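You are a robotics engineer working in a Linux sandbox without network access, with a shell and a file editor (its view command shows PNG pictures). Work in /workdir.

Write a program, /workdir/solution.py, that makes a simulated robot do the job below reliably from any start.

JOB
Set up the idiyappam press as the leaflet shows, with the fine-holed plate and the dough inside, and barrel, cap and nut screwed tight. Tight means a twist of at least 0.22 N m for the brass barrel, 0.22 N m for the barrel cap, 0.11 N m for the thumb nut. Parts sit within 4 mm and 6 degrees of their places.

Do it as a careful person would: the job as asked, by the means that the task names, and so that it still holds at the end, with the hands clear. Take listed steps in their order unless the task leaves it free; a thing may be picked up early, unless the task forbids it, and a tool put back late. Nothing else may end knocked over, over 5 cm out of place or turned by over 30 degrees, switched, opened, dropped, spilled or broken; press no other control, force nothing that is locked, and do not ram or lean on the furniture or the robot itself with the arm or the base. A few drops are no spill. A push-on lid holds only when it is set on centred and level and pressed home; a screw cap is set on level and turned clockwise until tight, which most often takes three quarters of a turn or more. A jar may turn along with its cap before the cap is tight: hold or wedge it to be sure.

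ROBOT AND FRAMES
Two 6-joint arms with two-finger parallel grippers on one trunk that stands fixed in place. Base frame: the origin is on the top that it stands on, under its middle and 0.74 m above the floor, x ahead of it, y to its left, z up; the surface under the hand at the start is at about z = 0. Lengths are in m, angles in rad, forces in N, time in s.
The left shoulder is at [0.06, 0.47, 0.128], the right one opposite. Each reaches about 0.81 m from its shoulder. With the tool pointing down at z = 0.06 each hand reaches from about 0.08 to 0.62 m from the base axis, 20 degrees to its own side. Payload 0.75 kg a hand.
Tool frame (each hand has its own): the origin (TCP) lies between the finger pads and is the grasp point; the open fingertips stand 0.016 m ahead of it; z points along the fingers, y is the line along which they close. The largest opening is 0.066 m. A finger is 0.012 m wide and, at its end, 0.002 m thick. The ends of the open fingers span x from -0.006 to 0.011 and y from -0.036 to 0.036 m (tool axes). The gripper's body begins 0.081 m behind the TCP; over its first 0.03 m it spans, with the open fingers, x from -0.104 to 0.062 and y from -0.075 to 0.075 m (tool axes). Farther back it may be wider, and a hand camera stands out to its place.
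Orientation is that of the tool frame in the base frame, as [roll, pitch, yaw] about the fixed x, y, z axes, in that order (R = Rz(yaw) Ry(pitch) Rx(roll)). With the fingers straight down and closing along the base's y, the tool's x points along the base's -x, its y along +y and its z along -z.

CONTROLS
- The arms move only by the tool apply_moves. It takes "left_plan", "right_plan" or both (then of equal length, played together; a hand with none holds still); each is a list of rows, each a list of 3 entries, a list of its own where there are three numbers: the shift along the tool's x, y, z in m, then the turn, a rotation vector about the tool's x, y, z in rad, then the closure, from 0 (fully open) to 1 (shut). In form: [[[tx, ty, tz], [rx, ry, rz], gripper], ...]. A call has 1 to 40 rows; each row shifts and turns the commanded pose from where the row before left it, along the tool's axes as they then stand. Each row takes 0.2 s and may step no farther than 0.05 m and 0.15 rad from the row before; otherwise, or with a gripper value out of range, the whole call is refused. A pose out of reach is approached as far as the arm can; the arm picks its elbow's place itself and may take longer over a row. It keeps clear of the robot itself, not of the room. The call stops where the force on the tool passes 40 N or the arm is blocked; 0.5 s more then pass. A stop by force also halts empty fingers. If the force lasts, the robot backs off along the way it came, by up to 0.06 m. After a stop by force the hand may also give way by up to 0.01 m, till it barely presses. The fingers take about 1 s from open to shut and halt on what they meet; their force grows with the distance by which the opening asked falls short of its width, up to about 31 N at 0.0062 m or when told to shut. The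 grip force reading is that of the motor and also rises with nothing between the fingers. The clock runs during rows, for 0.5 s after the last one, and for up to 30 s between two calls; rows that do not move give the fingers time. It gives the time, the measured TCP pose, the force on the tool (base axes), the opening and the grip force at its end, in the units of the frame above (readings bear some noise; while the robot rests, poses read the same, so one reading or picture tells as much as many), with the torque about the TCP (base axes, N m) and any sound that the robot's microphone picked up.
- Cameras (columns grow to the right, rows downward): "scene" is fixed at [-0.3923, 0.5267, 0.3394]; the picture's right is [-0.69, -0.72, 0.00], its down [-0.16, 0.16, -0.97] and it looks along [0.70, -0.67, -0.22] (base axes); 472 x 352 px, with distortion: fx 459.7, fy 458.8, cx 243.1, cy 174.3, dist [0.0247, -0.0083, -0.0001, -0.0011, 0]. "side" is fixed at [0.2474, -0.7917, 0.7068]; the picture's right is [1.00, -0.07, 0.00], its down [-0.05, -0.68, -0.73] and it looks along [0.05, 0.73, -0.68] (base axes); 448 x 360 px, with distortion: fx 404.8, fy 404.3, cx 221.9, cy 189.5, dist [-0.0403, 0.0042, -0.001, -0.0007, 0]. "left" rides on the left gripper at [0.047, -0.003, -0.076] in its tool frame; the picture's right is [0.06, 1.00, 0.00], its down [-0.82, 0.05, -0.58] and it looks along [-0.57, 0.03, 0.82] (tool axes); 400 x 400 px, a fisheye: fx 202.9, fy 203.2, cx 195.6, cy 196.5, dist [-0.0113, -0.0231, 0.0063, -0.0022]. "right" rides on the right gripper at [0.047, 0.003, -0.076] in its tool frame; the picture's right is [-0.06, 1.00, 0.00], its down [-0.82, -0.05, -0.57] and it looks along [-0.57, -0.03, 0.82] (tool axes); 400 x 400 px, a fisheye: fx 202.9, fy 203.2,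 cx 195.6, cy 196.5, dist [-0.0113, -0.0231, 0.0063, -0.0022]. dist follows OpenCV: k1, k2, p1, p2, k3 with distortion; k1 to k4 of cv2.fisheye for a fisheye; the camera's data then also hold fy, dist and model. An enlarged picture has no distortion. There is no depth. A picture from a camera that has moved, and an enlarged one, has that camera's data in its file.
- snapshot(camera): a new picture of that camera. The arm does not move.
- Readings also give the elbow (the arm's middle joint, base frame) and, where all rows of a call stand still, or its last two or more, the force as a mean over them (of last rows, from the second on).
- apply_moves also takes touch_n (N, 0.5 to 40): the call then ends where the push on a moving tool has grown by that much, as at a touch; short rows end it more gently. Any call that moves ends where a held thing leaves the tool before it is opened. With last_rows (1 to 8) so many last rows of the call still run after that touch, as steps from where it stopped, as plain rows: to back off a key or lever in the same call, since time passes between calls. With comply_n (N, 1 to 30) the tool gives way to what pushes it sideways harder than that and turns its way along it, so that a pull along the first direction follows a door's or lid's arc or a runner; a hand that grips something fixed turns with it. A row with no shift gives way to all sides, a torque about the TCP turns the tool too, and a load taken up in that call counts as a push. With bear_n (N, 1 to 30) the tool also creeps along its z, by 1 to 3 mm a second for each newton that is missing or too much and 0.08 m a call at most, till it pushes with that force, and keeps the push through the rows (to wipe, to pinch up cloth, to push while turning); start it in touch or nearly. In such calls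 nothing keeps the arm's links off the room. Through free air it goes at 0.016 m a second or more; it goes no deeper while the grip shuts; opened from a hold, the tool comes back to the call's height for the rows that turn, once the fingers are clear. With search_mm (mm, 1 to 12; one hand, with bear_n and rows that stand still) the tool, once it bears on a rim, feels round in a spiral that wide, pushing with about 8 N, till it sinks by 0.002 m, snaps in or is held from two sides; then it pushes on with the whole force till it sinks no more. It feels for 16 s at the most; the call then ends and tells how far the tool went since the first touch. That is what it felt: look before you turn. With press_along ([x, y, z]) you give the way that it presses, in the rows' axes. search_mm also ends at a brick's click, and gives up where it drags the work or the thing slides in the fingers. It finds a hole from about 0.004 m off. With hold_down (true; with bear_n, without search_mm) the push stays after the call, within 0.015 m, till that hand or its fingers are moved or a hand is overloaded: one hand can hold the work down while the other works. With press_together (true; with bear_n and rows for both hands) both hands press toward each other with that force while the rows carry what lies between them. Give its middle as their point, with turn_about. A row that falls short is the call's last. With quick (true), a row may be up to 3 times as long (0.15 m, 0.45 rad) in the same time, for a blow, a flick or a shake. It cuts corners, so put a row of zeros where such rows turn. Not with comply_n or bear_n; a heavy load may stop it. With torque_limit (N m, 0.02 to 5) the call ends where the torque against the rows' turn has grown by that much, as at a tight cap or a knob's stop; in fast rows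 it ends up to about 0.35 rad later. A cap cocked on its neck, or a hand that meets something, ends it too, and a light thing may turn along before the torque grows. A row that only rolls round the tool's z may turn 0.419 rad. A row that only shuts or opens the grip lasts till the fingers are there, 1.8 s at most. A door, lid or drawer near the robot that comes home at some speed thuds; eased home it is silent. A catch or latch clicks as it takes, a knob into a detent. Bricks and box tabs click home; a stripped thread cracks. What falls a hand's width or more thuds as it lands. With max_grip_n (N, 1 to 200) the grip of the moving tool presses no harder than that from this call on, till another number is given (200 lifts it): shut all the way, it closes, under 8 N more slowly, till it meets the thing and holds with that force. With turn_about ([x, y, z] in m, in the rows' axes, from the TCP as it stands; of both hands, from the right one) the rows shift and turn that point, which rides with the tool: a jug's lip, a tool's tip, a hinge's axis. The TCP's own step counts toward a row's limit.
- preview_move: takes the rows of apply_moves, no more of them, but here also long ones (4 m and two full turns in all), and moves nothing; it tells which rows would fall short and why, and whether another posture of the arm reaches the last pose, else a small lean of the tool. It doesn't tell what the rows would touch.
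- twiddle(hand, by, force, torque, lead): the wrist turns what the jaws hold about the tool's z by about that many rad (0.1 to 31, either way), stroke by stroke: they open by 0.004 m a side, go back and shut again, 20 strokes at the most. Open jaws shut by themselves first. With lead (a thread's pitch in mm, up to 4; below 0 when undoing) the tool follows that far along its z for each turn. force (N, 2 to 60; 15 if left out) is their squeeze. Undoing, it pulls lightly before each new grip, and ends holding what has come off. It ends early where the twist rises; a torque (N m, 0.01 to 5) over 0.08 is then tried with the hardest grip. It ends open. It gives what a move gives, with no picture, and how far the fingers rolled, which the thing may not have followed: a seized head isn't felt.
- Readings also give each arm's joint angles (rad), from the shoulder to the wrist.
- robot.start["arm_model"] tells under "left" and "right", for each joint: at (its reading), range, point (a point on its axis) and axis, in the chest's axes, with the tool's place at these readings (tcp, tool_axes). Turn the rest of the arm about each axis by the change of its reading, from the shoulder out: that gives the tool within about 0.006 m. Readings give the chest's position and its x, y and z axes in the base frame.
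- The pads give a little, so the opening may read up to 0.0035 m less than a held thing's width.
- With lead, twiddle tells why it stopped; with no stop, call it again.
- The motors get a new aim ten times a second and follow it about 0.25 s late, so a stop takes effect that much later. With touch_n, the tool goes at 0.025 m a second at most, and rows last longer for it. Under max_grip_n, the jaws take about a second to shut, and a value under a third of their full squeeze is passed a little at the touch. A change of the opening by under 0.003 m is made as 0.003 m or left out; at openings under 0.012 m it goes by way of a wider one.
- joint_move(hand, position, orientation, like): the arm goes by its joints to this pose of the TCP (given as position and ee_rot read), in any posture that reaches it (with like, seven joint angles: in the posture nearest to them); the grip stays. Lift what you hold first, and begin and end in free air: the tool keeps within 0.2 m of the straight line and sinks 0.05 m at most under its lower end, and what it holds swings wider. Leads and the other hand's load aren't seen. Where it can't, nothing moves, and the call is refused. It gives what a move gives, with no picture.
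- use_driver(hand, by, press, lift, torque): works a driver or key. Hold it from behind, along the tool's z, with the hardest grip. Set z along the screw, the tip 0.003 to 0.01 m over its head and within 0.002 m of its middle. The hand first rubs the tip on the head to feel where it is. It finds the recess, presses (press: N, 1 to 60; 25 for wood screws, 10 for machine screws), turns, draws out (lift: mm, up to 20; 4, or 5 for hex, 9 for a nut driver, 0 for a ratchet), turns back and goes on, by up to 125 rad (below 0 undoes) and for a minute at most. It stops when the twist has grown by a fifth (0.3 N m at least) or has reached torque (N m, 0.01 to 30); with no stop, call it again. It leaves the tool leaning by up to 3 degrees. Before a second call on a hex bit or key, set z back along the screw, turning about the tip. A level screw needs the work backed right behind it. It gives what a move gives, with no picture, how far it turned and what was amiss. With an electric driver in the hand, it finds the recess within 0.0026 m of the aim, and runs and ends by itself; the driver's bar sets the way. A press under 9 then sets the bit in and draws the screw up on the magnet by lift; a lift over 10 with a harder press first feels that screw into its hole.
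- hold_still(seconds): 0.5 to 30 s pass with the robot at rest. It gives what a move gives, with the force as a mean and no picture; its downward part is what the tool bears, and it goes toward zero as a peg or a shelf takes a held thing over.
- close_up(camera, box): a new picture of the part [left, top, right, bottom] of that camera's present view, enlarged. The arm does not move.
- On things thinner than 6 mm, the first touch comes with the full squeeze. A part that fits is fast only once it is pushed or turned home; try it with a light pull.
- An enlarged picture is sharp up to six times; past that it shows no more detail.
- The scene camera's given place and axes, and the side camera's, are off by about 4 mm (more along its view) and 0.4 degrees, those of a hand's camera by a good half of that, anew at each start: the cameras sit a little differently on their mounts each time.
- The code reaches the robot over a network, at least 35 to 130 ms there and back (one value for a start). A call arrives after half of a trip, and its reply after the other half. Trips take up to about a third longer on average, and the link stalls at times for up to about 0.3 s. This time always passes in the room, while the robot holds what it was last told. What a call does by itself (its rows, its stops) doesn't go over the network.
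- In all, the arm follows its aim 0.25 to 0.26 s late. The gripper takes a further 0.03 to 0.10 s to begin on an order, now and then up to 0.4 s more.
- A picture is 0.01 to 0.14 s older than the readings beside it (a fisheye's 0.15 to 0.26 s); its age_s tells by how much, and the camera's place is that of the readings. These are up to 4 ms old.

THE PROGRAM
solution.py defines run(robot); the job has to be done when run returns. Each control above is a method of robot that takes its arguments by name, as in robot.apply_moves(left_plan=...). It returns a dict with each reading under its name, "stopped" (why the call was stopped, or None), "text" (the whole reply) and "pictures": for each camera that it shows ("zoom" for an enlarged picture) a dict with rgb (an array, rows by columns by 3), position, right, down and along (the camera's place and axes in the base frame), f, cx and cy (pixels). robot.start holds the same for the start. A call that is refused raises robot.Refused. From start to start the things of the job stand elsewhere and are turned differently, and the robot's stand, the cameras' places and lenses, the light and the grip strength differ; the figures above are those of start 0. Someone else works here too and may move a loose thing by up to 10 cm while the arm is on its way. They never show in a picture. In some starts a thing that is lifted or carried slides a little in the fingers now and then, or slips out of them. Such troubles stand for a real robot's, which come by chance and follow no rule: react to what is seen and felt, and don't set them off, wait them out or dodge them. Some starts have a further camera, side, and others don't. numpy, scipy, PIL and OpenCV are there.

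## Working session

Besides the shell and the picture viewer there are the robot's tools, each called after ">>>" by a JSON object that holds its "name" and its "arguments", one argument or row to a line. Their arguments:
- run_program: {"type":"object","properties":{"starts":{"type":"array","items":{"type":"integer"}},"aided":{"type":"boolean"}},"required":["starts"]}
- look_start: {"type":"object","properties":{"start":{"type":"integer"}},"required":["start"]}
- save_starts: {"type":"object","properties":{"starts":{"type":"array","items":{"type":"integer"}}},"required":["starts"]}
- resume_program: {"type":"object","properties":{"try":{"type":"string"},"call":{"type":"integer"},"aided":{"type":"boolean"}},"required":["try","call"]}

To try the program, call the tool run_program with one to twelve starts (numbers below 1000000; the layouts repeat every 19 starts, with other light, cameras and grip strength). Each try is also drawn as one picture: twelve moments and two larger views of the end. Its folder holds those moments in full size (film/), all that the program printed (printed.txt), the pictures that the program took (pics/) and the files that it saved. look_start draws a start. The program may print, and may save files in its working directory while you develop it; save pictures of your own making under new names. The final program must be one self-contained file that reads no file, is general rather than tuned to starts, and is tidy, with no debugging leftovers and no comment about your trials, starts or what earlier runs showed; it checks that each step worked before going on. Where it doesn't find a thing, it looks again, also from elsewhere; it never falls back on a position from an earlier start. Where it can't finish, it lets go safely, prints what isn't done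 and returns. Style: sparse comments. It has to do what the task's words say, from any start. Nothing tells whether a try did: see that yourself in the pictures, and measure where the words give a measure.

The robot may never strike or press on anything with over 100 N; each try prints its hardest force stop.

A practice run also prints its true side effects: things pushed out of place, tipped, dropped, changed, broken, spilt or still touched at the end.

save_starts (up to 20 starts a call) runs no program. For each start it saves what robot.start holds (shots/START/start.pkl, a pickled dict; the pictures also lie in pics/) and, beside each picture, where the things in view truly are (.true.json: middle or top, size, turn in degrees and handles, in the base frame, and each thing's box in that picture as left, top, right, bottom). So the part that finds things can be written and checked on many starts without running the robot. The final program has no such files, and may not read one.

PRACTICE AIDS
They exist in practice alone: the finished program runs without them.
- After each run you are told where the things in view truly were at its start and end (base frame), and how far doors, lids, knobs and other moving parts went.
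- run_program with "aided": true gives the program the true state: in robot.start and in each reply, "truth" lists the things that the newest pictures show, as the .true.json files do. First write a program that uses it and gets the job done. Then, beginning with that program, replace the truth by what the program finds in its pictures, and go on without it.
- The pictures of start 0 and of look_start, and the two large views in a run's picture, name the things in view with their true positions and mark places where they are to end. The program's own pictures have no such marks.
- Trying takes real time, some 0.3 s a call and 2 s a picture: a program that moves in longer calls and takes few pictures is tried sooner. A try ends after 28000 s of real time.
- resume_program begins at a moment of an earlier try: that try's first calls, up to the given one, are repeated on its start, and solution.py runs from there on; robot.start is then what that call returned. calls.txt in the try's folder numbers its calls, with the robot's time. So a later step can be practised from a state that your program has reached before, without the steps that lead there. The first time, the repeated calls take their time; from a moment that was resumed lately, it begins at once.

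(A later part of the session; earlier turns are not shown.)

```bash
cd /workdir; cat src/j_job.py
```

```text
# ---------------------------------------------------------------- handling

UPRIGHT = [0.008, 0.008, 0.002, 0.005, 0.005, 0.3]
AT_SEAT = [0.002, 0.002, 0.002, 0.01, 0.01, 0.2]
LEVEL = [0.002, 0.002, 0.0001, 0.001, 0.001, 0.2]
ASKEW = [0.003, 0.003, 0.004, 0.06, 0.06, 0.2]
DOUBT = 0.08  # how much better a fit has to be where the part is not expected


class Handling(Cell):
    """Taking parts up and putting them down."""

    def top(self):
        return max(part.T[2, 3] + part.length for part in (self.kit.stand, *self.fitted))

    def headroom(self, T):
        """How far a part at T has to rise to be carried over the press; the arm may dip as it changes its way."""
        return self.top() + (0.026 if self.top() < 0.2 else 0.014) - T[2, 3]

    def is_over_press(self, T):
        return apart(T, self.kit.stand.T) < 0.04 and T[2, 3] > 0.04

    def look_at(self, arm, thing, spread=NEAR_BY, made_of=()):
        """Corrects the thing's pose from a close-up; tells whether it was seen."""
        view = arm.close_up(apply(thing.T, thing.shape.points), 0.012)
        fit = best_fit([view], thing.shape, thing.T, spread, self.hiders(thing, *made_of))
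        if fit.quality > thing.least_fit:
            thing.T = fit.T if thing.period else matched(thing, fit.T, thing.T)
        return fit.quality > thing.least_fit

    def see(self, arm, part):
        if not self.look_at(arm, part):
            raise Trouble(f"the {part.name} is not where it was")

    def look_in_hand(self, arm):
        """Corrects the load's pose between the fingers, where it may have slid down; tells whether it was seen."""
        part, shape = arm.load, arm.load.shape
        if part is self.kit.dough:
            arm.in_hand = arm.in_hand @ spin(heading(arm.in_hand[1]) - np.pi / 2)
            part.T = arm.tool @ arm.in_hand
            shape = Shape((DOUGH, np.diag([1, min((arm.width + MM) / part.width, 1), 1, 1])))
        view = arm.close_up(apply(part.T, shape.points), 0.008)
        spread = [0.003, 0.001, 0.003, 0.015, part.sway, 0.05]
        for slid in np.arange(0, 0.35 * part.length, 0.007):
            fit = best_fit([view], shape, shifted(part.T, -slid * UP), spread, axes=view.tool[:3, :3])
            if fit.quality > part.least_fit + DOUBT * bool(slid):
                part.T, arm.in_hand = fit.T, inverse(view.tool) @ fit.T
                return True
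        return False

    def approach(self, arm, part, G, away, opening):
        """Brings the open hand to the grip G, looking at the part on the way."""
        arm.open_to(opening)
        self.travel(arm, backed(part.T @ G, away))
        for distance in (0.4 * away, 0, 0):
            before = part.T
            self.see(arm, part)
            if part is not self.kit.handle:
                G = spin(heading(before[:3, 0] @ part.T[:3, :3])) @ G
            miss = norm(gap(part.T @ G, arm.tool)[:3])
            if distance or miss > 0.005:
                arm.slide(backed(part.T @ G, distance), rest=2)
            elif miss > 1.2 * MM:
                arm.settle(part.T @ G, 1.2 * MM)

    def close_on(self, arm, part):
        arm.shut(part.squeeze)
        if not part.fills(arm.width):
            raise Trouble(f"the {part.name} is not between the fingers")

    def pick(self, arm, part, G):
        on_press = self.is_over_press(part.T)
        self.park(arm.mate)
        self.approach(arm, part, G, part.away if on_press else APPROACH, part.opening)
        self.close_on(arm, part)
        arm.in_hand = inverse(arm.tool) @ part.T
        arm.in_hand[1, 3] -= apply(arm.in_hand, part.height * UP)[1]
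        rested = not on_press and any(abs(lean(rest) - lean(part.T)) < 0.1 for rest in part.rests)
        arm.load, arm.taken_from = part, (part.T, inverse(arm.in_hand)) if rested else None
        lift = max(self.headroom(part.T), 0.015) if on_press else LIFT
        arm.slide(shifted(arm.tool, lift * UP), rest=2)
        self.look_in_hand(arm)

    def let_go(self, arm, away=APPROACH):
        part, arm.load, arm.in_hand = arm.load, None, None
        arm.open_to(part.opening, rest=1)
        arm.slide(backed(arm.tool, away), rest=2)

    def put_down(self, arm, T, G):
        part = arm.load
        goal = T @ G @ arm.in_hand
        goal = pose(T[:3, 3], swing(goal[:3, 2], T[:3, 2]) @ goal[:3, :3])
        self.travel(arm, arm.holding(shifted(goal, LIFT * UP)))
        self.look_in_hand(arm)
        goal = matched(part, goal, part.T)
        arm.slide(arm.holding(shifted(goal, -MM * UP)), step=0.008, rest=2, free=False)
        self.let_go(arm)
        part.T = goal
        self.look_at(arm, part)

    def draw_out(self, part, rooms):
        """Slides a part that no hand can take to an opener place, with the shut fingers pressed just past its top."""
        ways = [] if self.is_over_press(part.T) else rakes(part, rooms)
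        if not ways:
            raise Trouble(f"neither hand can take the {part.name}")
        arm, tool, shift = ways[0]
        self.park(arm.mate)
        arm.open_to(0)
        self.travel(arm, shifted(tool, shift + LIFT * UP))
        self.see(arm, part)
        ways = rakes(part, [self.room(arm, part)])[:12]
        for veer, (_, tool, shift) in itertools.product((0, -0.4, 0.4, -0.8, 0.8), ways):
            past = -0.007 * rot_z(veer) @ unit(shift)
            corners = (shift, LIFT), (0.4 * shift, 0.01), (1.5 * past, 0.007), (1.5 * past, -0.006), (shift, -0.006)
            if arm.is_allowed([shifted(tool, d + z * UP) for d, z in corners]):
                break
        else:
            raise Trouble(f"no fingertip gets down to the {part.name}")
        self.travel(arm, shifted(tool, shift + LIFT * UP))
        arm.slide(shifted(tool, 0.4 * shift + 0.012 * UP), rest=2)
        tool = shifted(tool, past)
        for height in (0.007, 0.002, -0.004):
            before = part.centre()
            self.look_at(arm, part)
            tool = shifted(tool, part.centre() - before)
            arm.slide(shifted(tool, height * UP), step=0.004, rest=2, free=height > 0)
        arm.trace(line(shifted(tool, -0.004 * UP), shifted(tool, shift - 0.004 * UP), 0.005), rest=1, free=False)
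        arm.slide(shifted(tool, shift + LIFT * UP), rest=2)
        if not self.find([arm.close_up(part.centre() + np.outer([0, 1], shift), 2 * part.shape.radius)], part):
            raise Trouble(f"the {part.name} is not seen where it was drawn to")

    def set_aside(self, arm):
        """Puts the load back where it was, or on a free spot; if it doesn't come off the press, it is left there."""
        part, room = arm.load, self.room(arm)
        if self.is_over_press(part.T):
            try:
                arm.slide(shifted(arm.tool, max(self.headroom(part.T), 0) * UP), step=0.005)
            except Trouble:
                return self.let_go(arm, part.away)
        G = inverse(arm.in_hand)
        rest = min(part.rests, key=lambda rest: abs(lean(rest) - lean(part.T)))
        spots = [(T, G) for T in free_places(part, rest, room, around(8))]
        for place in [arm.taken_from] * bool(arm.taken_from) + spots:
            q = arm.reach(place[0] @ place[1])
            if arm.load and q is not None and room.gap(q, part.opening) > 2 * MM:
                with contextlib.suppress(Trouble):
                    return self.put_down(arm, *place)
            if arm.load and not part.fills(arm.width):
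                return None
        raise Trouble(f"there is no place to put the {part.name} down")

    def free_hands(self):
        """Empties both hands without dropping anything and draws them back."""
        for arm in self.arms:
            if arm.load and arm.load.fills(arm.width):
                self.set_aside(arm)
            arm.load = arm.in_hand = None
            if self.kit.stand.T is not None and self.room(arm).gap(arm.q, arm.width) < 0.012:
                arm.open_to(arm.width + 0.02, rest=1)
                for away in (0.025, 0.02, 0.02):
                    with contextlib.suppress(Trouble):
                        arm.slide(backed(arm.tool, away))
            arm.open_to(OPENING)


# ---------------------------------------------------------------- the job

STROKE = 5.2
SQUARE_TOP = 0.014  # above the handle's seat
FEELING = ((0.0065, 95, 15), (0.0015, 19, 9))  # the handle's height, and its turn forth and back in degrees
STEM_HOLD, HANDLE_HOLD = ((-0.003, 0, 0.042), (0, 0.08)), ((-0.064, 0, 0.008), (0, -0.15, -0.3))
LOOKS = np.array([(45, 28, 0), (25, 25, 35), (45, 55, 20), (-60, 0, 0), (10, 20, 50), (0, 60, 40), (20, 20, 0),
                  (0, 0, 0)]) * MM


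class Job(Handling):
    def __init__(self, robot):
        super().__init__(robot)
        self.to_do, self.tight = list(self.kit.parts), []

    def upright_arm(self, T, slack):
        """The arm that works best pointing straight down over the stand at T, or None."""
        costs = {}
        for arm in self.arms:
            R = rot_z(heading(T[:3, 3] - arm.shoulder)) @ DOWN
            qs = [arm.reach(pose(T[:3, 3] + z * UP, R), slack) for z in (0.12, 0.265)]
            if all(q is not None for q in qs):
                costs[arm] = strain(qs[1])
        return min(costs, key=costs.get, default=None)

    def turner(self):
        arm = self.upright_arm(self.kit.stand.T, 0.2)
        if arm is None:
            raise Trouble("no hand reaches over the press")
        return arm

    def roomy(self, shifts, *ignored):
        """Those shifts that the stand has room for, each with a cost."""
        stand = self.kit.stand
        room = self.room(self.arms[0], stand, *self.fitted, *ignored, alone=True)
        for shift in shifts:
            space = min(room.load_gap(stand.shape, T) for T in line(stand.T, shifted(stand.T, shift), 0.02))
            if space > 0.004:
                yield 20 * norm(shift) + 3 * np.exp(-space / 0.01), shift

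    def slide_stand(self, arm, G, shift, guide, held, lift=0.0):
        """Slides the stand by one of its pieces, with the grip G in the guide's frame."""
        self.park(arm.mate)
        self.approach(arm, guide, G, APPROACH, held.opening)
        self.close_on(arm, held)
        self.move_press(shifted(self.kit.stand.T, arm.drag(shift, lift)))
        arm.open_to(held.opening, rest=1)
        arm.slide(backed(arm.tool, APPROACH), rest=2)
        self.look_at_press(arm)

    def place_stand(self):
        """Slides the stand, as little as will do, if no hand can screw the parts on where it is."""
        kit, stand = self.kit, self.kit.stand
        if self.upright_arm(stand.T, 0.2 if self.fitted else 0.8):
            return
        held = next((part for part in (kit.cap, kit.barrel) if part in self.fitted), stand)
        here = holds(held, held.T, self.rooms(held), slant=(30 if held is stand else 60) * DEG)
        grid = np.mgrid[-0.16:0.161:0.008, -0.16:0.161:0.008, 0:1].reshape(3, -1).T
        shifts = [shift for shift in grid if norm(shift) < 0.16 and self.upright_arm(shifted(stand.T, shift), 1.3)]
        options = [(cost + effort, arm, G, shift) for effort, shift in self.roomy(shifts)
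                   for (arm, _), (cost, G) in here.items() if arm.reach(shifted(held.T @ G, shift)) is not None]
        if not options:
            raise Trouble("there is no place for the stand within reach")
        self.slide_stand(*min(options, key=cheapest)[1:], held, held)
        if self.upright_arm(stand.T, 0.5) is None:
            raise Trouble("the stand is still out of reach")

    def make_way(self, part):
        """Lifts a leg and pushes the stand off a part that lies in or by its ring; tells whether that was possible."""
        stand, leg, options = self.kit.stand, self.kit.leg, []
        offset, wanted = (part.centre() - stand.T[:3, 3]) * [1, 1, 0], RING_RADIUS + part.shape.radius + 0.02
        if self.is_over_press(part.T) or norm(offset) > wanted - 0.01:
            return False
        lift = min(apply(part.T, part.shape.points)[:, 2].max() + 0.012, 0.048) if norm(offset) < 0.075 else 0.0
        for turn, veer in itertools.product(around(3) + np.pi / 2, np.linspace(-0.6, 0.6, 7)):
            way = stand.T[:3, :3] @ rot_z(turn + veer)[:, 0]
            if offset @ way < -0.045:
                continue
            shifts = [(offset @ way - np.sqrt(wanted ** 2 - norm(np.cross(offset, way)) ** 2)) * way]
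            for (effort, shift), room in itertools.product(self.roomy(shifts, part), self.rooms(leg)):
                options += [(cost + effort + 4 * veer ** 2, room.arm, G, shift)
                            for cost, G in leg_holds(room, stand.T, turn, shift + lift * UP)]
        if options:
            self.slide_stand(*min(options, key=cheapest)[1:], stand, leg, lift)
        return bool(options)

    def seat(self, part):
        """The part's pose on the press. The handle goes on a quarter turn from there, across the hand at the stem."""
        kit, host = self.kit, part.host
        middle = np.r_[apply(host.T, host.length * UP)[:2], host.T[2, 3] + part.seat - host.seat]
        if part is not kit.handle:
            return pose(middle)
        hold = side_hold(self.room(self.turner().mate, part, kit.plunger, kit.nut, alone=True), kit.cap, *STEM_HOLD)
        return pose(middle, rot_z(hold[0] if hold else 0))

    def fetch(self, part):
        """Gets the part into a hand, held so that it can be put on."""
        for _ in range(6):
            self.place_stand()
            rooms, T = self.rooms(part), shifted(self.seat(part), (part.drop(part.grip(0, 0)) + 0.003) * UP)
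            goals = holds(part, T, rooms, 0.3, part.away, self.headroom(T) + 0.006, part.slant)
            away = part.away if self.is_over_press(part.T) else APPROACH
            hop = next_hop(part, {key: cost for key, (cost, _) in goals.items()}, rooms, away)
            if hop is None:
                if not self.make_way(part):
                    self.draw_out(part, rooms)
                continue
            arm, G, stop = hop
            self.pick(arm, part, G)
            if stop is None:
                return arm
            self.put_down(arm, *stop)
        raise Trouble(f"no good grip was found on the {part.name}")

    def look_at_press(self, arm, host=None):
        """Corrects the poses of the press and of the part on it that is to take the next one."""
        stand = self.kit.stand
        firm = [part for part in self.tight if part is not self.kit.nut]
        press = self.kit.press(firm)
        press.T = pose(stand.T[:3, 3] * [1, 1, 0], rot_z(heading(stand.T[:, 0])))
        self.move_press(press.T)
        if not self.look_at(arm, press, UPRIGHT, [stand, *firm]):
            raise Trouble("the stand is not where it was")
        self.move_press(press.T)
        if host in self.fitted:
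            host.T = stand.T @ pose(host.seat * UP, rot_z(heading(host.T[:3, 0] @ stand.T[:3, :3])))
            self.look_at(arm, host, AT_SEAT)

    def hover(self, arm, part):
        """The best turn of the part on its seat, and a tool pose beside the press from which to see both."""
< truncated lines 298-299 >
...), (-1, 1))
        mouth = 0.025 * circle(1, 0.3) + np.r_[seat[:2, 3], self.top()]
        for (rank, (ahead, beside, back)), side in itertools.product(enumerate(LOOKS), sides):
            ways = []
            for turn in turns:
                tool = arm.holding(seat @ spin(turn))
                above = shifted(tool, self.headroom(seat) * UP)
                look = shifted(backed(above, back), [-ahead, side * beside] @ unit(above[:3, :2].T * [1, 1, 0]))
                qs = [arm.reach(T, 0.05) for T in (tool, above, look)]
                if all(q is not None for q in qs) and np.ptp(qs, axis=0).max() < 1:
                    clear = min(room.hand_gap(T, arm.width) for T in (above, look))
                    cost = sum(map(strain, qs)) + 0.1 * abs(qs[0][5]) + 3 * np.exp(-clear / 0.006) + 0.5 * rank
                    ways.append((cost, (seat @ spin(turn))[:3, :3], look, qs[2]))
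            for cost, R, look, q in sorted(ways, key=cheapest)[:1]:
                options.append((cost + 8 * max(0.7 - arm.sight(q, mouth), 0), R, look))
        if not options:
            raise Trouble(f"the {arm.side} hand cannot bring the {part.name} over the press")
        return min(options, key=cheapest)[1:]

    def lower(self, arm, T, press=0.0):
        """Lowers the load to T in short stages and feels round where it is held up; tells whether it got there."""
        part = arm.load
        drop = part.T[2, 3] - T[2, 3]
        for height in np.linspace(drop, -press, int(abs(drop + press) / 0.004) + 2)[1:]:
            goal, due = arm.holding(shifted(T, height * UP)), T[2, 3] + max(height, 0)
            arm.slide(goal, step=0.002, rest=1, free=False)
            if part.T[2, 3] - due < 2.5 * MM:
                arm.learn(arm.angles(shifted(goal, 0.6 * (arm.tool[2, 3] - goal[2, 3]) * UP)) - arm.offsets, 0.6)
            else:
                arm.feel_round(goal)
                if part.T[2, 3] - due > 4 * MM:
                    return False
        return True

    def find_square(self, arm, T):
        """Turns the handle till it has dropped over the plunger's square, and back to the middle of its play."""
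        way = np.copysign(1, arm.sign * arm.q[5])
        for height, forth, back in FEELING:
            turns = way * DEG * np.r_[np.arange(0, forth, 4), np.linspace(forth, forth - back, 4)]
            arm.trace([arm.holding(shifted(T, height * UP) @ spin(a)) for a in turns], free=False)
            T = T @ spin(turns[-1])
        return T

    def handle_height(self, arm):
        handle = self.kit.handle
        view = arm.close_up(apply(handle.T, handle.shape.points), 0.012)
        fit = best_fit([view], handle.shape, handle.T, ASKEW, self.hiders(handle))
        return handle.T[2, 3] - apply(inverse(fit.T), handle.T[:3, 3])[2]

    def set_nut_on(self, arm, T):
        """A nut that stands on the stem's tip gets down as well, but it takes the plunger and the handle with it."""
        before = self.handle_height(arm)
        self.lower(arm, T)
        for again in (False, True):
            if again:
                arm.feel_round(arm.holding(T))
            self.look_in_hand(arm)
            if arm.load.T[2, 3] - T[2, 3] + before - self.handle_height(arm) < 3.7 * MM:
                return True
        return False

    def insert(self, arm, part, T):
        """Lowers the part to its seat T, or to the start of its thread; tells whether it got there."""
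        if part is self.kit.handle:
            if not self.lower(arm, shifted(T, SQUARE_TOP * UP), 0.004):
                return False
            T = self.find_square(arm, T)
        T = shifted(T, part.drop(inverse(arm.in_hand)) * UP)
        return self.set_nut_on(arm, T) if part is self.kit.nut else self.lower(arm, T, 0 if part.rim else 1.5 * MM)

    def is_seated(self, arm, part, rise):
        """Looks whether the part sits level at its place, that far above its seat."""
        self.look_at_press(arm, part.host)
        place = pose(self.seat(part)[:3, 3] + rise * UP, rot_z(heading(part.T[:, 0])))
        for spread in (ASKEW, LEVEL):
            part.T = place
            if self.look_at(arm, part, spread) and norm(gap(part.T, place)[:3]) < 3.5 * MM and lean(part.T) < 5 * DEG:
                return True
        return False

    def put_on(self, arm, part):
        for _ in range(4):
            R, look = self.hover(arm, part)
            self.travel(arm, look)
            self.look_in_hand(arm)
            self.look_at_press(arm, part.host)
            T = pose(self.seat(part)[:3, 3], R)
            above, mouth = shifted(T, self.headroom(T) * UP), shifted(T, (self.top() - T[2, 3]) * UP)
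            arm.slide(arm.holding(above), step=0.01, rest=2)
            if not self.look_in_hand(arm):
                raise Trouble(f"the {part.name} is not seen between the fingers")
            if self.lower(arm, shifted(mouth, 3 * MM * UP)):
                arm.settle(arm.holding(shifted(mouth, 2 * MM * UP)), 0.6 * MM, 3)
                if self.insert(arm, part, T):
                    T = pose(T[:3, 3] + part.rise * UP, rot_z(heading(part.T[:, 0])))
                    self.let_go(arm, part.away)
                    part.T = T
                    if not self.is_seated(arm, part, part.rise):
                        raise Trouble(f"the {part.name} does not sit at its place")
                    return
            arm.slide(shifted(arm.tool, (above[2, 3] - part.T[2, 3]) * UP), step=0.004)
        raise Trouble(f"the {part.name} does not go down to its place")

    def take_from_above(self, arm, part, wrist):
        """Sets the open fingers round a part on the press, with the wrist rolled that far."""
        if not self.is_over_press(arm.tool) or lean(arm.tool) < np.pi - 0.1:
            level = rot_z(heading(part.T[:3, 3] - arm.shoulder) - wrist)
            part.T = pose(part.T[:3, 3], level)
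            self.approach(arm, part, part.grip(0, 0), part.away, part.opening)
        sag = (part.T @ part.grip(0, 0))[2, 3] + 0.003 - arm.tool[2, 3]
        if sag > MM:
            arm.slide(shifted(arm.tool, sag * UP), rest=1, free=False)
        arm.roll(wrist - arm.sign * arm.q[5], 0.41)
        if not self.look_at(arm, part, AT_SEAT):
            raise Trouble(f"the {part.name} is not seen on the press")
        part.T = pose(part.T[:3, 3], rot_z(heading(-arm.tool[:, 0])))
        arm.settle(part.T @ part.grip(0, 0), 0.8 * MM)
        arm.relax()

    def stroke(self, arm, part, angle, limit):
        """Turns the part clockwise with one grip; gives how far, and whether the twist reached the limit."""
        self.take_from_above(arm, part, -np.sign(angle) * STROKE / 2)
        self.close_on(arm, part)
        start = arm.q[5]
        push = 0.008 if part is not self.kit.nut and angle > 0 else 0
        stopped = arm.roll(angle, 0.14, part.pitch, push, torque_limit=limit)
        tight, turned = stopped and "torque" in str(arm.reply["stopped"]), arm.sign * (arm.q[5] - start)
        arm.relax()
        arm.open_to(part.opening)
        if stopped and not tight:
            raise Trouble(f"the {arm.side} hand was stopped while turning the {part.name}")
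        return turned, tight

    def screw(self, arm, part, limit):
        """Turns the part down; tells whether the twist met the limit, and met it again at once with a new grip."""
        to_go, stops = (part.rise / part.pitch + 1.5) * 2 * np.pi, 0
        for _ in range(20):
            turned, tight = self.stroke(arm, part, STROKE, limit)
            room_left = part.T[2, 3] - part.host.T[2, 3] - (part.seat - part.host.seat)
            part.T = shifted(part.T, -np.clip(turned * part.pitch / (2 * np.pi), 0, max(room_left, 0)) * UP)
            to_go, stops = to_go - turned, tight + stops * (tight and turned < 0.7)
            if stops > 1 or to_go < 0:
                break
        arm.slide(backed(arm.tool, part.away), rest=2)
        return stops > 1

    def screw_against(self, arm, limit, held, guide, way, G):
        """Turns the nut while the other hand holds a part from the side, with the grip G in the guide's frame."""
        helper = arm.mate
        if not self.is_over_press(arm.tool):
            self.park(arm)
        guide.T = matched(guide, guide.T, spin(way))
        self.approach(helper, guide, G, APPROACH, held.opening)
        helper.relax()
        self.close_on(helper, held)
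        tight = self.screw(arm, self.kit.nut, limit)
        helper.open_to(held.opening, rest=1)
        helper.slide(backed(helper.tool, APPROACH))
        self.park(helper)
        return tight

    def screw_nut(self, arm):
        """The stem is held till the nut has clamped the handle in the middle of its play, and then the handle."""
        kit, torque = self.kit, self.kit.nut.torque
        hold = side_hold(self.room(arm.mate, kit.plunger, alone=True), kit.cap, *STEM_HOLD)
        if hold:
            self.screw_against(arm, 0.7 * torque, kit.plunger, kit.cap, *hold)
        hold = side_hold(self.room(arm.mate, kit.handle, alone=True), kit.handle, *HANDLE_HOLD)
        if not hold:
            raise Trouble("no hand can hold the handle")
        self.turn_handle(arm, hold[0], 6 * DEG)
        return self.screw_against(arm, 1.7 * torque, kit.handle, kit.handle, *hold)

    def tighten(self, part):
        arm = self.turner()
        self.park(arm.mate)
        if not (self.screw_nut(arm) if part is self.kit.nut else self.screw(arm, part, 1.4 * part.torque)):
            raise Trouble(f"the {part.name} does not get tight")
        if not self.is_seated(arm, part, 0):
            self.stroke(arm, part, -STROKE, 2 * part.torque)
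            raise Trouble(f"the {part.name} has jammed on its thread")

    def look_round(self, arm, part, offsets=(np.eye(4),), doubt=0.0):
        """Looks for the part at these poses over its seat, turned in any way; tells whether it was seen."""
        seat = pose(self.kit.stand.T[:3, 3] + part.seat * UP)
        turns = around(24)[:12] if part is self.kit.handle else [0]
        places = [seat @ offset @ spin(turn) for offset in offsets for turn in turns]
        view = arm.close_up(np.concatenate([apply(T, part.shape.points) for T in places]), 0.012)
        fit = max((Fit([view], part.shape, T, ASKEW, self.hiders(part), WIDE[1:]) for T in places), key=quality)
        if fit.quality > part.least_fit + doubt:
            part.T = fit.T
        return fit.quality > part.least_fit + doubt

    def sunk(self):
        """How far the plunger has gone into the dough."""
        return self.kit.stand.T[2, 3] + self.kit.handle.seat - self.kit.handle.T[2, 3]

    def turn_handle(self, arm, way, within):
        """Turns nut, handle and plunger as one, bearing their weight, till the handle has that heading."""
        kit = self.kit
        if not self.is_over_press(arm.tool):
            self.park(arm.mate)
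            self.take_from_above(arm, kit.nut, 0)
            arm.slide(backed(arm.tool, kit.nut.away), rest=2)
        way -= heading(kit.stand.T[:, 0])
        for _ in range(5):
            if not self.look_round(arm, kit.handle):
                raise Trouble("the handle is not seen on the press")
            self.look_at_press(arm, kit.handle)
            off = wrap(heading(kit.handle.T[:, 0]) - heading(kit.stand.T[:, 0]) - way, np.pi)
            if abs(off) < within:
                return
            self.take_from_above(arm, kit.nut, -off / 2)
            self.close_on(arm, kit.nut)
            arm.slide(shifted(arm.tool, max(self.sunk() + MM, 0) * UP), step=0.002, free=False)
            arm.roll(off, 0.08)
            arm.open_to(kit.nut.opening, rest=1)
            arm.slide(backed(arm.tool, kit.nut.away), rest=2)
        raise Trouble("the handle does not turn as it should")

    def line_up_handle(self):
        """Turns the handle to the legs as the leaflet shows, and on by sixths while the plunger sits too deep."""
        stand, handle = self.kit.stand, self.kit.handle
        nearest = round((heading(handle.T[:, 0]) - heading(stand.T[:, 0])) / (np.pi / 3))
        for sixths in range(nearest, nearest + 6):
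            self.turn_handle(self.turner(), heading(stand.T[:, 0]) + sixths * np.pi / 3, 2 * DEG)
            if self.sunk() < 1.1 * MM:
                break

    def mount(self, part):
        if part not in self.fitted:
            if part.T is None:
                raise Trouble(f"the {part.name} is not to be seen")
            self.put_on(self.fetch(part), part)
            self.fitted.append(part)
        if part.torque and part not in self.tight:
            self.tighten(part)
            self.tight.append(part)
        if part is self.kit.nut:
            self.line_up_handle()

    def find_on_press(self, part):
        """Looks for the part at its seat, askew in it and on the rim; if it sits well, it counts as put on."""
        offsets = [pose((part.rise + height) * UP) for height in (0, 0.008, 0.016)]
        offsets += [spin(a) @ pose((0.005, 0, part.rise + 0.003), rot_y(-0.22)) for a in around(6)]
        if self.kit.plunger not in self.fitted:
            offsets += [spin(a) @ pose((r, 0, self.top() - part.seat)) for r in (0.011, 0.018) for a in around(10)]
        arm = self.face(part.centre(self.seat(part)))
        if self.look_round(arm, part, offsets, DOUBT):
            seen = part.T
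            if lean(seen) < 5 * DEG and self.is_seated(arm, part, part.rise):
                self.fitted.append(part)
            else:
                part.T = seen

    def recover(self, part):
        """Frees the hands and looks at everything again; a part that is not on the table may be on the press."""
        handle = self.kit.handle
        self.free_hands()
        at_press = part.T is not None and self.is_over_press(part.T)
        self.take_stock(part if self.calibrated else None)
        if handle in self.fitted:
            self.look_round(self.face(handle.centre()), handle)
        if part not in self.fitted and (at_press or part.T is None):
            self.find_on_press(part)

    def work(self):
        """Mounts the parts in their order. After a trouble it looks at everything again and goes on from there."""
        troubles, tries = (Trouble, self.robot.Refused), 0
        while self.to_do and tries < 5:
            try:
                if tries or not self.calibrated:
                    self.recover(self.to_do[0])
                self.mount(self.to_do[0])
                self.to_do.pop(0)
                tries = 0
            except troubles as trouble:
                print(f"Trouble: {trouble}.")
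                tries += 1
        with contextlib.suppress(*troubles):
            self.free_hands()
        for arm in self.arms:
            with contextlib.suppress(*troubles):
                if arm.load is None:
                    self.park(arm)


def run(robot):
    job = Job(robot)
    job.work()
    print("Not done: " + ", ".join(part.name for part in job.to_do) + "." if job.to_do else "The press is set up.")
```

```bash
cd /workdir; cat src/h_cell.py; cat src/g_find.py
```

```text
# ---------------------------------------------------------------- the work place

SURVEY = [(0.38, 0.38, 0), (0.32, 0.12, 0), (0.19, 0.1, np.pi), (0.2, 0.3, np.pi)]
SECOND_SURVEY = [(0.17, 0.2, 0), (0.3, 0.56, 0), (0.42, 0.2, 0), (0.3, 0.2, np.pi), (0.1, 0.22, -2.4),
                 (0.26, 0.55, np.pi)]
SURE = 0.48


class Cell:
    """The two arms and what is known of the things round them."""

    def __init__(self, robot):
        self.robot, self.kit = robot, Kit()
        self.arms = [Arm(robot, "left"), Arm(robot, "right")]
        self.arms[0].mate, self.arms[1].mate = self.arms[::-1]
        self.fitted, self.calibrated = [], False

    def known(self, *without):
        return [thing for thing in self.kit.things if thing.T is not None and thing not in without]

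    def hiders(self, *without):
        return [(thing.shape, thing.T) for thing in self.known(*without)]

    def room(self, arm, *without, alone=False):
        wall = 0.6 if self.kit.leaflet.T is None else self.kit.leaflet.T[0, 3] + 0.085
        return Room(arm, [] if alone else [arm.mate], self.known(arm.load, *without), wall)

    def rooms(self, part):
        return [self.room(arm, part, alone=True) for arm in self.arms]

    def travel(self, arm, T):
        q = arm.reach(T, 0)
        if q is None:
            raise Trouble(f"the {arm.side} arm does not reach its place")
        arm.follow(self.room(arm).route(q), rest=2)

    def park(self, arm):
        T = pose((0.3, -0.5 * arm.sign, 0.25), DOWN)
        if norm(gap(T, arm.tool)[:3]) > 0.02:
            self.travel(arm, T)

    def survey(self, spots):
        views = []
        for arm in self.arms:
            self.park(arm.mate)
            for x, y, yaw in spots:
                with contextlib.suppress(Trouble):
                    self.travel(arm, pose((x, -y * arm.sign, 0.25), rot_z(-yaw * arm.sign) @ DOWN))
                    if arm.seen_mount is None:
                        calibrate_mount(arm)
                    views.append(arm.snapshot())
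            if arm.seen_mount is None:
                raise Trouble(f"the {arm.side} camera does not show the fingertips")
        return views

    def viewpoints(self, arm, middle, distances):
        """Postures, clear of everything, from which the camera looks at a point. The other arm is parked first."""
        self.park(arm.mate)
        room, postures = self.room(arm), []
        for tilt, turn, roll, distance in itertools.product((0, 0.35, 0.7), np.arange(-2, 3) * 0.6, around(8),
                                                            distances):
            R = rot_z(heading(middle - arm.shoulder) + turn) @ rot_y(np.pi - tilt) @ rot_z(roll)
            T = pose(middle, R) @ pose((-0.045, 0, -distance))
            q = arm.reach(T)
            if q is not None and T[0, 3] > 0.12 and room.gap(q, OPENING) > 0.033:
                postures.append(q)
        return postures

    def nearest_first(self, spot):
        return sorted(self.arms, key=lambda arm: norm(spot - arm.shoulder))

    def visit(self, arm, postures):
        """Goes to each of the postures that it can get to, and yields there."""
        for q in postures:
            with contextlib.suppress(Trouble):
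                arm.follow(self.room(arm).route(q), rest=2)
                yield

    def face(self, middle):
        """Takes a hand's camera near a point; gives the arm."""
        for arm in self.nearest_first(middle):
            postures = sorted(self.viewpoints(arm, middle, (0.07, 0.1)), key=lambda q: norm(q - arm.q) + strain(q))
            for _ in self.visit(arm, postures[:3]):
                return arm
        raise Trouble("no hand can go near for a close look")

    def view_from_sides(self, thing, spot):
        hiders, views = self.hiders(thing), []
        for arm in self.nearest_first(spot):
            eyes = [(q, (arm.tool_at(q) @ arm.mount)[:3, 3]) for q in self.viewpoints(arm, spot, (0.1, 0.14, 0.2))]
            postures = [q for q, eye in eyes if all(shape.hit(T, eye, spot - eye[None]) > 1 for shape, T in hiders)]
            for _ in self.visit(arm, most_unlike(postures, 4)):
                views.append(arm.close_up(spot[None], thing.shape.radius + 0.035))
            if len(views) > 2:
                break
        return views

    def sight_stand(self, arm, border):
        stand = self.kit.stand
        view = arm.close_up(apply(stand.T, stand.shape.points), border)
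        fit = Fit([view], stand.shape, stand.T, ROUGHLY, blurs=WIDE)
        if fit.quality < 0.6:
            for _, T in candidates([view], stand, lambda spot: True, spread=ROUGHLY)[:1]:
                fit = Fit([view], stand.shape, matched(stand, T, stand.T), ROUGHLY, blurs=WIDE)
        return (view, fit) if fit.quality > 0.5 else None

    def calibrate(self):
        """Learns the arms' joint offsets by looking at the stand from many postures; tells whether they agree."""
        stand, sights, misses = self.kit.stand, [], []
        for arm in self.arms[::-1]:
            pool = [q for q in self.viewpoints(arm, stand.centre(), (0.17, 0.22)) if arm.tool_at(q)[2, 3] > 0.16]
            for i, _ in enumerate(self.visit(arm, most_unlike(pool, 8))):
                sight = self.sight_stand(arm, 0.04 if i < 3 else 0.015)
                if sight:
                    sights.append(sight)
                    stand.T, misses = calibrate_joints(self.arms, sights, stand.T)
        counts = [sum(view.arm is arm and miss < 2 * MM for (view, _), miss in zip(sights, misses))
                  for arm in self.arms]
        return min(counts) >= 6

    def is_vacant(self, spot, *without):
        """Whether a patch of colour at the spot is neither on the leaflet nor on a thing already found."""
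        if spot[0] < -0.05 or abs(spot[1]) > 0.66:
            return False
        if self.kit.leaflet.T is not None:
            x, y, _ = apply(inverse(self.kit.leaflet.T), spot)
            if y > 0.1 or (abs(x) < 0.23 and y > -0.1):
                return False
        return all(other.shape.tree.query(apply(inverse(other.T), spot))[0] > 0.012
                   and norm(spot[:2] - other.centre()[:2]) > 0.02
                   for other in self.known(self.kit.leaflet, self.kit.saucer, *without))

    def find(self, views, thing):
        found = candidates(views, thing, lambda spot: self.is_vacant(spot, thing), self.hiders(thing))
        thing.T = found[0][1] if found and found[0][0] > SURE - 0.08 * (thing is self.kit.dough) else None
        return thing.T is not None

    def move_press(self, T):
        stand = self.kit.stand
        for part in self.fitted:
            part.T = T @ inverse(stand.T) @ part.T
        stand.T = T

    def find_press(self, views):
        stand, press = self.kit.stand, self.kit.press(self.fitted)
        found = [(score, T, view) for view in views
                 for score, T in candidates([view], press, lambda spot: self.is_vacant(spot, stand, *self.fitted))[:1]]
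        score, T, _ = max(found, key=lambda each: each[0], default=(0, None, None))
        if score > SURE:
            T = pose(T[:3, 3], rot_z(legs_heading([(view, S[:3, 3]) for _, S, view in found if apart(S, T) < 0.05])))
            self.move_press(T if stand.T is None else matched(stand, T, stand.T))
        return score > SURE

    def find_loose(self, views):
        """Finds the plates on their pegs, the things that rest on the table and the dough on its saucer."""
        kit = self.kit
        if kit.rest.T is not None or self.find(views, kit.rest):
            pegs = [kit.rest.T @ pose((x, 0, PEG_TOP)) for x in PEGS]
            seen = [Fit(views, kit.plate.shape, T, ON_TABLE, blurs=(3, 2, 1)).T for T in pegs]
            plates = [plate for plate in (*kit.spares, kit.plate) if plate not in self.fitted]
            for plate, T in zip(plates, [T for T in seen if match(views, kit.plate, T) > 0.45]):
                plate.T = T
        for thing in (kit.barrel, kit.cap, kit.plunger, kit.nut, kit.handle):
            if thing.T is None:
                self.find(views, thing)
        if kit.dough.T is None and self.find(views, kit.dish):
            kit.saucer.T, kit.dough.T = kit.dish.T, shifted(kit.dish.T, SAUCER_FLOOR * UP)
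        for thing in (kit.saucer, kit.dough):
            if thing.T is None:
                self.find(views, thing)

    def search(self, views, thing):
        """Looks from several sides at a stray patch of the thing's colour, and finds it there however it lies."""
        others, hiders, before = self.known(thing), self.hiders(thing), thing.T
        spot = Strays(views, thing.colour, others).likeliest_spot()
        if spot is None:
            return
        thing.T = pose(spot * [1, 1, 0])
        views = self.view_from_sides(thing, spot)
        poses = Strays(views, thing.colour, others).poses(thing, spot) if views else []
        poses += lying_at(thing, thing.centre(poses[0])) if poses else []
        fits = sorted((Fit(views, thing.shape, T, ANYHOW, hiders, WIDE[1:]) for T in poses), key=merit)
        fits = sorted((best_fit(views, thing.shape, fit.T, ANYHOW, hiders) for fit in fits[-4:]), key=merit)
        thing.T = fits[-1].T if fits and fits[-1].quality > SURE else before

    def tell_plates(self):
        """Tells the fine plate from the others by its many holes."""
        kit = self.kit
        for plate in [plate for plate in (kit.plate, *kit.spares) if plate.T is not None]:
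            view = self.face(plate.centre()).close_up(apply(plate.T, plate.shape.points), 0.012)
            plate.T = best_fit([view], plate.shape, plate.T, NEAR_BY, self.hiders(plate)).T
            if hole_count(view, plate.T) > 20:
                plate.T, kit.plate.T = kit.plate.T, plate.T
                return
        kit.plate.T = None

    def take_stock(self, doubted):
        """Looks the table over and finds everything anew, from further places too while something is missing."""
        kit, views = self.kit, []
        loose = [thing for thing in (*kit.parts, *kit.spares) if thing not in self.fitted]
        for spots in (SURVEY, SECOND_SURVEY):
            views += self.survey(spots)
            for thing in self.known(kit.stand, kit.leaflet, *self.fitted):
                thing.T = None
            if kit.leaflet.T is None:
                kit.leaflet.T = find_leaflet(views, kit.leaflet)
            found = self.find_press(views)
            if found and not self.calibrated:
                self.calibrated = self.calibrate()
                if not self.calibrated:
                    raise Trouble("the sights of the stand do not agree")
                for view in views:
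                    view.place()
                kit.leaflet.T = find_leaflet(views, kit.leaflet)
            if found:
                self.find_loose(views)
                if all(thing.T is not None for thing in loose):
                    break
        if not found:
            raise Trouble("the stand is not to be seen")
        for thing in loose:
            if thing.T is None or thing is doubted:
                self.search(views, thing)
        if kit.plate in loose:
            self.tell_plates()


# ---------------------------------------------------------------- finding things

ON_TABLE = [0.01, 0.01, 0.0001, 0.002, 0.002, 0.3]
NEAR_BY = [0.008, 0.008, 0.003, 0.015, 0.015, 0.3]
ROUGHLY = [0.02, 0.02, 0.02, 0.1, 0.1, 0.3]
ANYHOW = [0.02, 0.02, 0.02, 0.3, 0.3, 0.3]


def overlap(view, thing, T):
    """How well the thing at T covers its colour in the view (None if out of sight), and a better T."""
    pieces = [view.project(apply(T, P)) for P in thing.patch.pieces]
    uv, middle = np.concatenate(pieces), apply(T, thing.patch.middle)
    if view.sample(view.free, uv).mean() < 0.55:
        return None, T
    pad = int(0.012 * view.focal[0] / norm(middle - view.eye)) + 1
    low, high = np.clip(uv.min(0) - pad, 0, None).astype(int), np.clip(uv.max(0) + pad, 0, view.size).astype(int)
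    window = np.s_[low[1]:high[1], low[0]:high[0]]
    free = view.free[window]
    drawn = paint(np.zeros(free.shape, np.uint8), [piece - low for piece in pieces], 1)
    seen = view.colours[thing.colour][window] & free & (cv2.dilate(drawn, np.ones((2 * pad + 1,) * 2)) > 0)
    drawn = (drawn > 0) & free
    if not seen.any() or not drawn.any():
        return 0.0, T
    step = (np.argwhere(seen).mean(0) - np.argwhere(drawn).mean(0))[::-1]
    shift = view.at_height(view.project(middle[None]) + step, middle[2])[0] - middle
    return (seen & drawn).sum() / (seen | drawn).sum(), shifted(T, shift)


def match(views, thing, T):
    scores = [s for s in (overlap(view, thing, T)[0] for view in views) if s is not None]
    return sum(scores) / (len(scores) + 0.2)


def turned(thing, T, angle):
    middle = pose(thing.centre(T))
    return middle @ spin(angle) @ inverse(middle) @ T


def matched(thing, T, like):
    """T turned about its own axis, as far as the thing's symmetry allows, to be most like another pose."""
    turn = heading(like[:3, 0] @ T[:3, :3])
    return T @ spin(turn - wrap(turn, thing.period) if thing.period else turn)


def is_round(thing, T):
    return not thing.period and abs(T[2, 2]) > 0.99


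def align(view, thing, T):
    """T shifted and turned on the table to cover the thing's colour."""
    for angle in (0.2, 0.1, 0.05):
        options = [T] if is_round(thing, T) else [turned(thing, T, a) for a in (0, -angle, angle)]
        T = max((overlap(view, thing, S) for S in options), key=lambda result: result[0] or 0)[1]
    return T


def blobs(view, colour):
    """Middles and areas of the patches of a colour; thin glints are left out."""
    mask = (view.colours[colour] & view.free).astype(np.uint8)
    kernel = np.ones((1 + 2 * int(view.focal[0] / 100),) * 2, np.uint8)
    mask = cv2.morphologyEx(mask, cv2.MORPH_OPEN if colour in ("steel", "white") else cv2.MORPH_CLOSE, kernel)
    _, _, stats, middles = cv2.connectedComponentsWithStats(mask)
    return [(uv, area) for uv, area in zip(middles[1:], stats[1:, 4]) if area > 25]


def guesses(view, thing, allowed):
    for (uv, area), rest in itertools.product(blobs(view, thing.colour), thing.rests):
        middle = apply(rest, thing.patch.middle)
        spot = view.at_height(uv, middle[2])[0]
        extent = np.sqrt(area) * norm(spot - view.eye) / view.focal[0]
        if allowed(spot) and 0.35 < extent / thing.patch.radius < 3:
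            period = thing.period if thing.period and rest[2, 2] > 0.99 else 2 * np.pi
            angles = [0] if is_round(thing, rest) else np.arange(0, period - 0.01, 0.45)
            options = [pose(spot) @ spin(a) @ pose(-middle) @ rest for a in angles]
            scored = sorted(((overlap(view, thing, T)[0] or 0, i) for i, T in enumerate(options)), reverse=True)
            yield from (align(view, thing, options[i]) for score, i in scored[:2] if score > 0.25)


def alike(thing, A, B):
    turn = abs(wrap(heading(A[:, 0]) - heading(B[:, 0]), thing.period or 2 * np.pi))
    return norm(A[:3, 3] - B[:3, 3]) < 0.008 and A[:3, 2] @ B[:3, 2] > 0.95 and (turn < 0.3 or is_round(thing, A))


def candidates(views, thing, allowed, hiders=(), spread=ON_TABLE):
    """The likeliest poses of the thing, best first, each with a score of colour and edges."""
    scored = [(match(views, thing, T), T) for view in views for T in guesses(view, thing, allowed)]
    distinct = []
    for score, T in sorted(scored, key=lambda item: -item[0]):
        if score > 0.25 and len(distinct) < 5 and not any(alike(thing, T, S) for S in distinct):
            distinct.append(T)
    found = []
    for T in distinct:
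        near = sorted(views, key=lambda view: -(overlap(view, thing, T)[0] or 0))[:4]
        blurs = WIDE[4 - min(int(near[0].focal[0] / 100), 4):]
        fit = Fit(near, thing.shape, T, spread, hiders, blurs)
        found.append(((match(views, thing, fit.T) + fit.quality) / 2, fit.T))
    return sorted(found, key=lambda item: 0.05 * lean(item[1]) - item[0])


def lying_at(thing, spot):
    """Poses in which the thing may rest on the table at the spot."""
    return [pose(spot * [1, 1, 0]) @ spin(a) @ rest for rest in thing.rests
            for a in ([0] if is_round(thing, rest) else around(12))]


def merit(fit):
    """A fit's quality, allowing for the finer edges that an underside has to match."""
    return fit.quality + 0.02 * lean(fit.T)


def legs_heading(sights):
    """The stand's turn that puts its legs on brass; each sight is a view and the stand's place in it."""
    legs, turns, votes = Shape(*LEGS, grain=4).points, around(120)[:40], np.zeros(40)
    for view, place in sights:
        brass = view.free * (2 * view.colours["brass"] - 1)
        votes += [view.sample(brass, view.project(place + legs @ rot_z(turn).T)).sum() for turn in turns]
    return turns[votes.argmax()]


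class Strays:
    """Pictures that are 1 where a colour shows that no known thing explains, and -1 where it is absent."""

    def __init__(self, views, colour, known):
        self.views, self.pictures = views, []
        for view in views:
            grain = view.focal[0] / 150
            kernel = np.ones((int(2 * grain),) * 2)
            shown = cv2.morphologyEx(view.colours[colour].astype(np.uint8), cv2.MORPH_CLOSE, kernel)
            pieces = [view.project(apply(thing.T, P)) for thing in known for P in thing.patch.pieces]
            self.pictures.append(cv2.GaussianBlur(paint((2.0 * shown - 1) * view.free, pieces, 0), (0, 0), grain))

    def likeliest_spot(self):
        grid = np.moveaxis(np.mgrid[-0.04:0.6:0.005, -0.66:0.66:0.005, 0.008:0.04:0.012], 0, -1)
        P = grid.reshape(-1, 3)
        votes = sum(view.sample(picture, view.project(P)) for view, picture in zip(self.views, self.pictures))
        votes = cv2.GaussianBlur(votes.reshape(grid.shape[:3]), (0, 0), 1.4)
        return P[votes.argmax()] if votes.max() > 0.5 else None

    def covered(self, clouds):
        """For each cloud of points, about how much of the colour it covers, less what it covers besides."""
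        middles, total = clouds.mean(1, keepdims=True), 0
        scatter = (clouds - middles).transpose(0, 2, 1) @ (clouds - middles)
        facing = np.linalg.det(scatter)[:, None, None] * inverse(scatter)
        for view, picture in zip(self.views, self.pictures):
            share = view.sample(picture, view.project(clouds.reshape(-1, 3))).reshape(len(clouds), -1).mean(1)
            way = unit(middles - view.eye)
            total += share * np.sqrt((way @ facing * way).sum((1, 2)))
        return total

    def poses(self, thing, spot, count=300):
        """Unlike poses near the spot in which the thing covers its colour, by a random search; best first."""
        random = np.random.default_rng(0)
        X, body = (random.choice(shape.points, 90) - thing.patch.middle for shape in (thing.patch, thing.shape))
        R, p, best = Rotation.random(count, random).as_matrix(), np.tile(spot, (count, 1)), np.full(count, -np.inf)
        agility = random.choice([0, 0.5], (count, 1))  # half of them keep their turn, so that no way of lying is lost
        for step in np.geomspace(1, 0.04, 150):
            new_R = Rotation.from_rotvec(step * agility * random.normal(size=p.shape)).as_matrix() @ R
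            new_p = p + step * 0.012 * random.normal(size=p.shape)
            new_p[:, 2] = np.maximum(new_p[:, 2], -(new_R[:, 2] @ body.T).min(1))
            score = self.covered(X @ new_R.transpose(0, 2, 1) + new_p[:, None])
            better = score > best
            R[better], p[better], best[better] = new_R[better], new_p[better], score[better]
        steepest, found = max(np.pi / 2, *map(lean, thing.rests)) + 0.2, []
        for i in np.argsort(-best):
            T = pose(p[i], R[i]) @ pose(-thing.patch.middle)
            if best[i] > 0.5 * best.max() and lean(T) < steepest and all(T[:3, 2] @ S[:3, 2] < 0.93 for S in found):
                found.append(T)
        return found


def find_leaflet(views, leaflet):
    """The pose at which the sheet is pale and what lies round its lower part is not, or None."""
    face = [(x, 0, z) for x in np.linspace(-0.195, 0.195, 7) for z in (0.015, 0.06, 0.14)]
    sides = [(x, 0, z) for x in (-0.235, 0.235) for z in (0.01, 0.03, 0.06, 0.09)]
    front = [(x, -0.115, 0) for x in np.linspace(-0.2, 0.2, 7)]
    points = np.r_[apply(SHEET[1], face + sides), front]
    sign = np.r_[np.ones(len(face)), np.full(len(sides) + len(front), -1.4)]
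    places = [pose((x, y, 0), rot_z(a)) for x in np.arange(0.36, 0.85, 0.018) for y in np.arange(-0.45, 0.45, 0.025)
              for a in np.arange(-2.0, -1.1, 0.08)]
    P, seen, pale = np.concatenate([apply(T, points) for T in places]), 0.3, 0
    for view in views:
        uv = view.project(P)
        free = view.sample(view.free, uv)
        seen, pale = seen + free, pale + free * (view.sample(view.colours["pale"], uv) - 0.5)
    scores = (pale / seen).reshape(len(places), -1) @ sign / len(sign)
    if scores.max() > 0.2:
        return Fit(views, leaflet.shape, places[scores.argmax()], ON_TABLE, blurs=(5, 3, 2, 1)).T
    return None


def hole_count(view, T):
    """How many separate holes show in the face of a plate at T."""
    x, y = np.mgrid[-0.02:0.02:160j, -0.02:0.02:160j]
    top = 8 * MM if T[:3, 2] @ (view.eye - T[:3, 3]) > 0 else 0
    uv = view.project(apply(T, np.c_[x.ravel(), y.ravel(), np.full(x.size, top)]))
    face = cv2.remap(view.lab[..., 0], uv.reshape(160, 160, 2).astype(np.float32), None, cv2.INTER_LINEAR)
    ground = cv2.morphologyEx(face, cv2.MORPH_CLOSE, np.ones((15, 15)))
    dark = (face < 0.86 * ground) & (np.hypot(x, y) < 0.02)
    areas = cv2.connectedComponentsWithStats(dark.astype(np.uint8))[2][1:, 4]
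    return int(((areas > 6) & (areas < 150)).sum())


def calibrate_mount(arm):
    """Finds where the camera sits on the hand from the open fingertips."""
    tips = Shape(*(Wire((FINGERTIP + [0, arm.width / 2 / MM, 0]) * [1, side, 1]) for side in (-1, 1)))
    view = arm.close_up(apply(arm.tool, tips.points), 0.006)
    view.free[:] = True
    spread = [0.003] * 3 + [0.002] * 3
    fits = [Fit([view], tips, arm.tool @ pose((x, y, 0)), spread, blurs=WIDE)
            for x, y in itertools.product((-0.003, 0, 0.003), repeat=2)]
    best = max(fits, key=quality)
    if best.quality > 0.6:
        arm.mount = arm.seen_mount = inverse(best.T) @ view.T


def most_unlike(postures, count):
    """So many of the postures, as unlike each other as may be, in the order of the wrist's roll."""
    scaled = np.reshape(postures, (-1, 6)) * [2, 2, 2, 1.5, 1.5, 0.5]
    chosen = [0][:len(postures)]
    while len(chosen) < min(count, len(postures)):
        chosen.append(np.min([norm(scaled - scaled[i], axis=1) for i in chosen], 0).argmax())
    return sorted((postures[i] for i in chosen), key=lambda q: q[5])


def calibrate_joints(arms, sights, stand):
    """Fits the arms' joint offsets to sights (view, fit) of the stand; gives its pose and each sight's miss."""
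    spread = np.tile([0.02, 0.006, 0.006, 0.045, 0.02, 0.05] + [0.0004] * 3 + [0.003] * 3, len(arms))
    floor = np.diag([0.0003 ** 2] * 3 + [0.002 ** 2] * 3)
    weights = [np.linalg.inv(np.linalg.cholesky(4 * np.linalg.inv(fit.information + np.eye(6)) + floor))
               for _, fit in sights]
    seen = [inverse(view.T) @ fit.T for view, fit in sights]

    def settle(x):
        for arm, y in zip(arms, x[3:].reshape(-1, 12)):
            arm.offsets, arm.mount = y[:6], nudge(arm.seen_mount, y[6:])
        T = pose((x[0], x[1], 0), rot_z(x[2]))
        return T, [gap(view.arm.tool_at(view.q) @ view.arm.mount @ S, T) for (view, _), S in zip(sights, seen)]

    def residuals(x):
        return np.concatenate([W @ miss for W, miss in zip(weights, settle(x)[1])] + [x[3:] / spread])

    start = np.r_[stand[:2, 3], heading(stand[:, 0]), np.concatenate([np.r_[a.offsets, np.zeros(6)] for a in arms])]
    T, misses = settle(least_squares(residuals, start, loss="soft_l1", x_scale=0.01).x)
    for arm in arms:
        arm.read(arm.reply)
    return T, norm(np.array(misses)[:, :3], axis=1)
```

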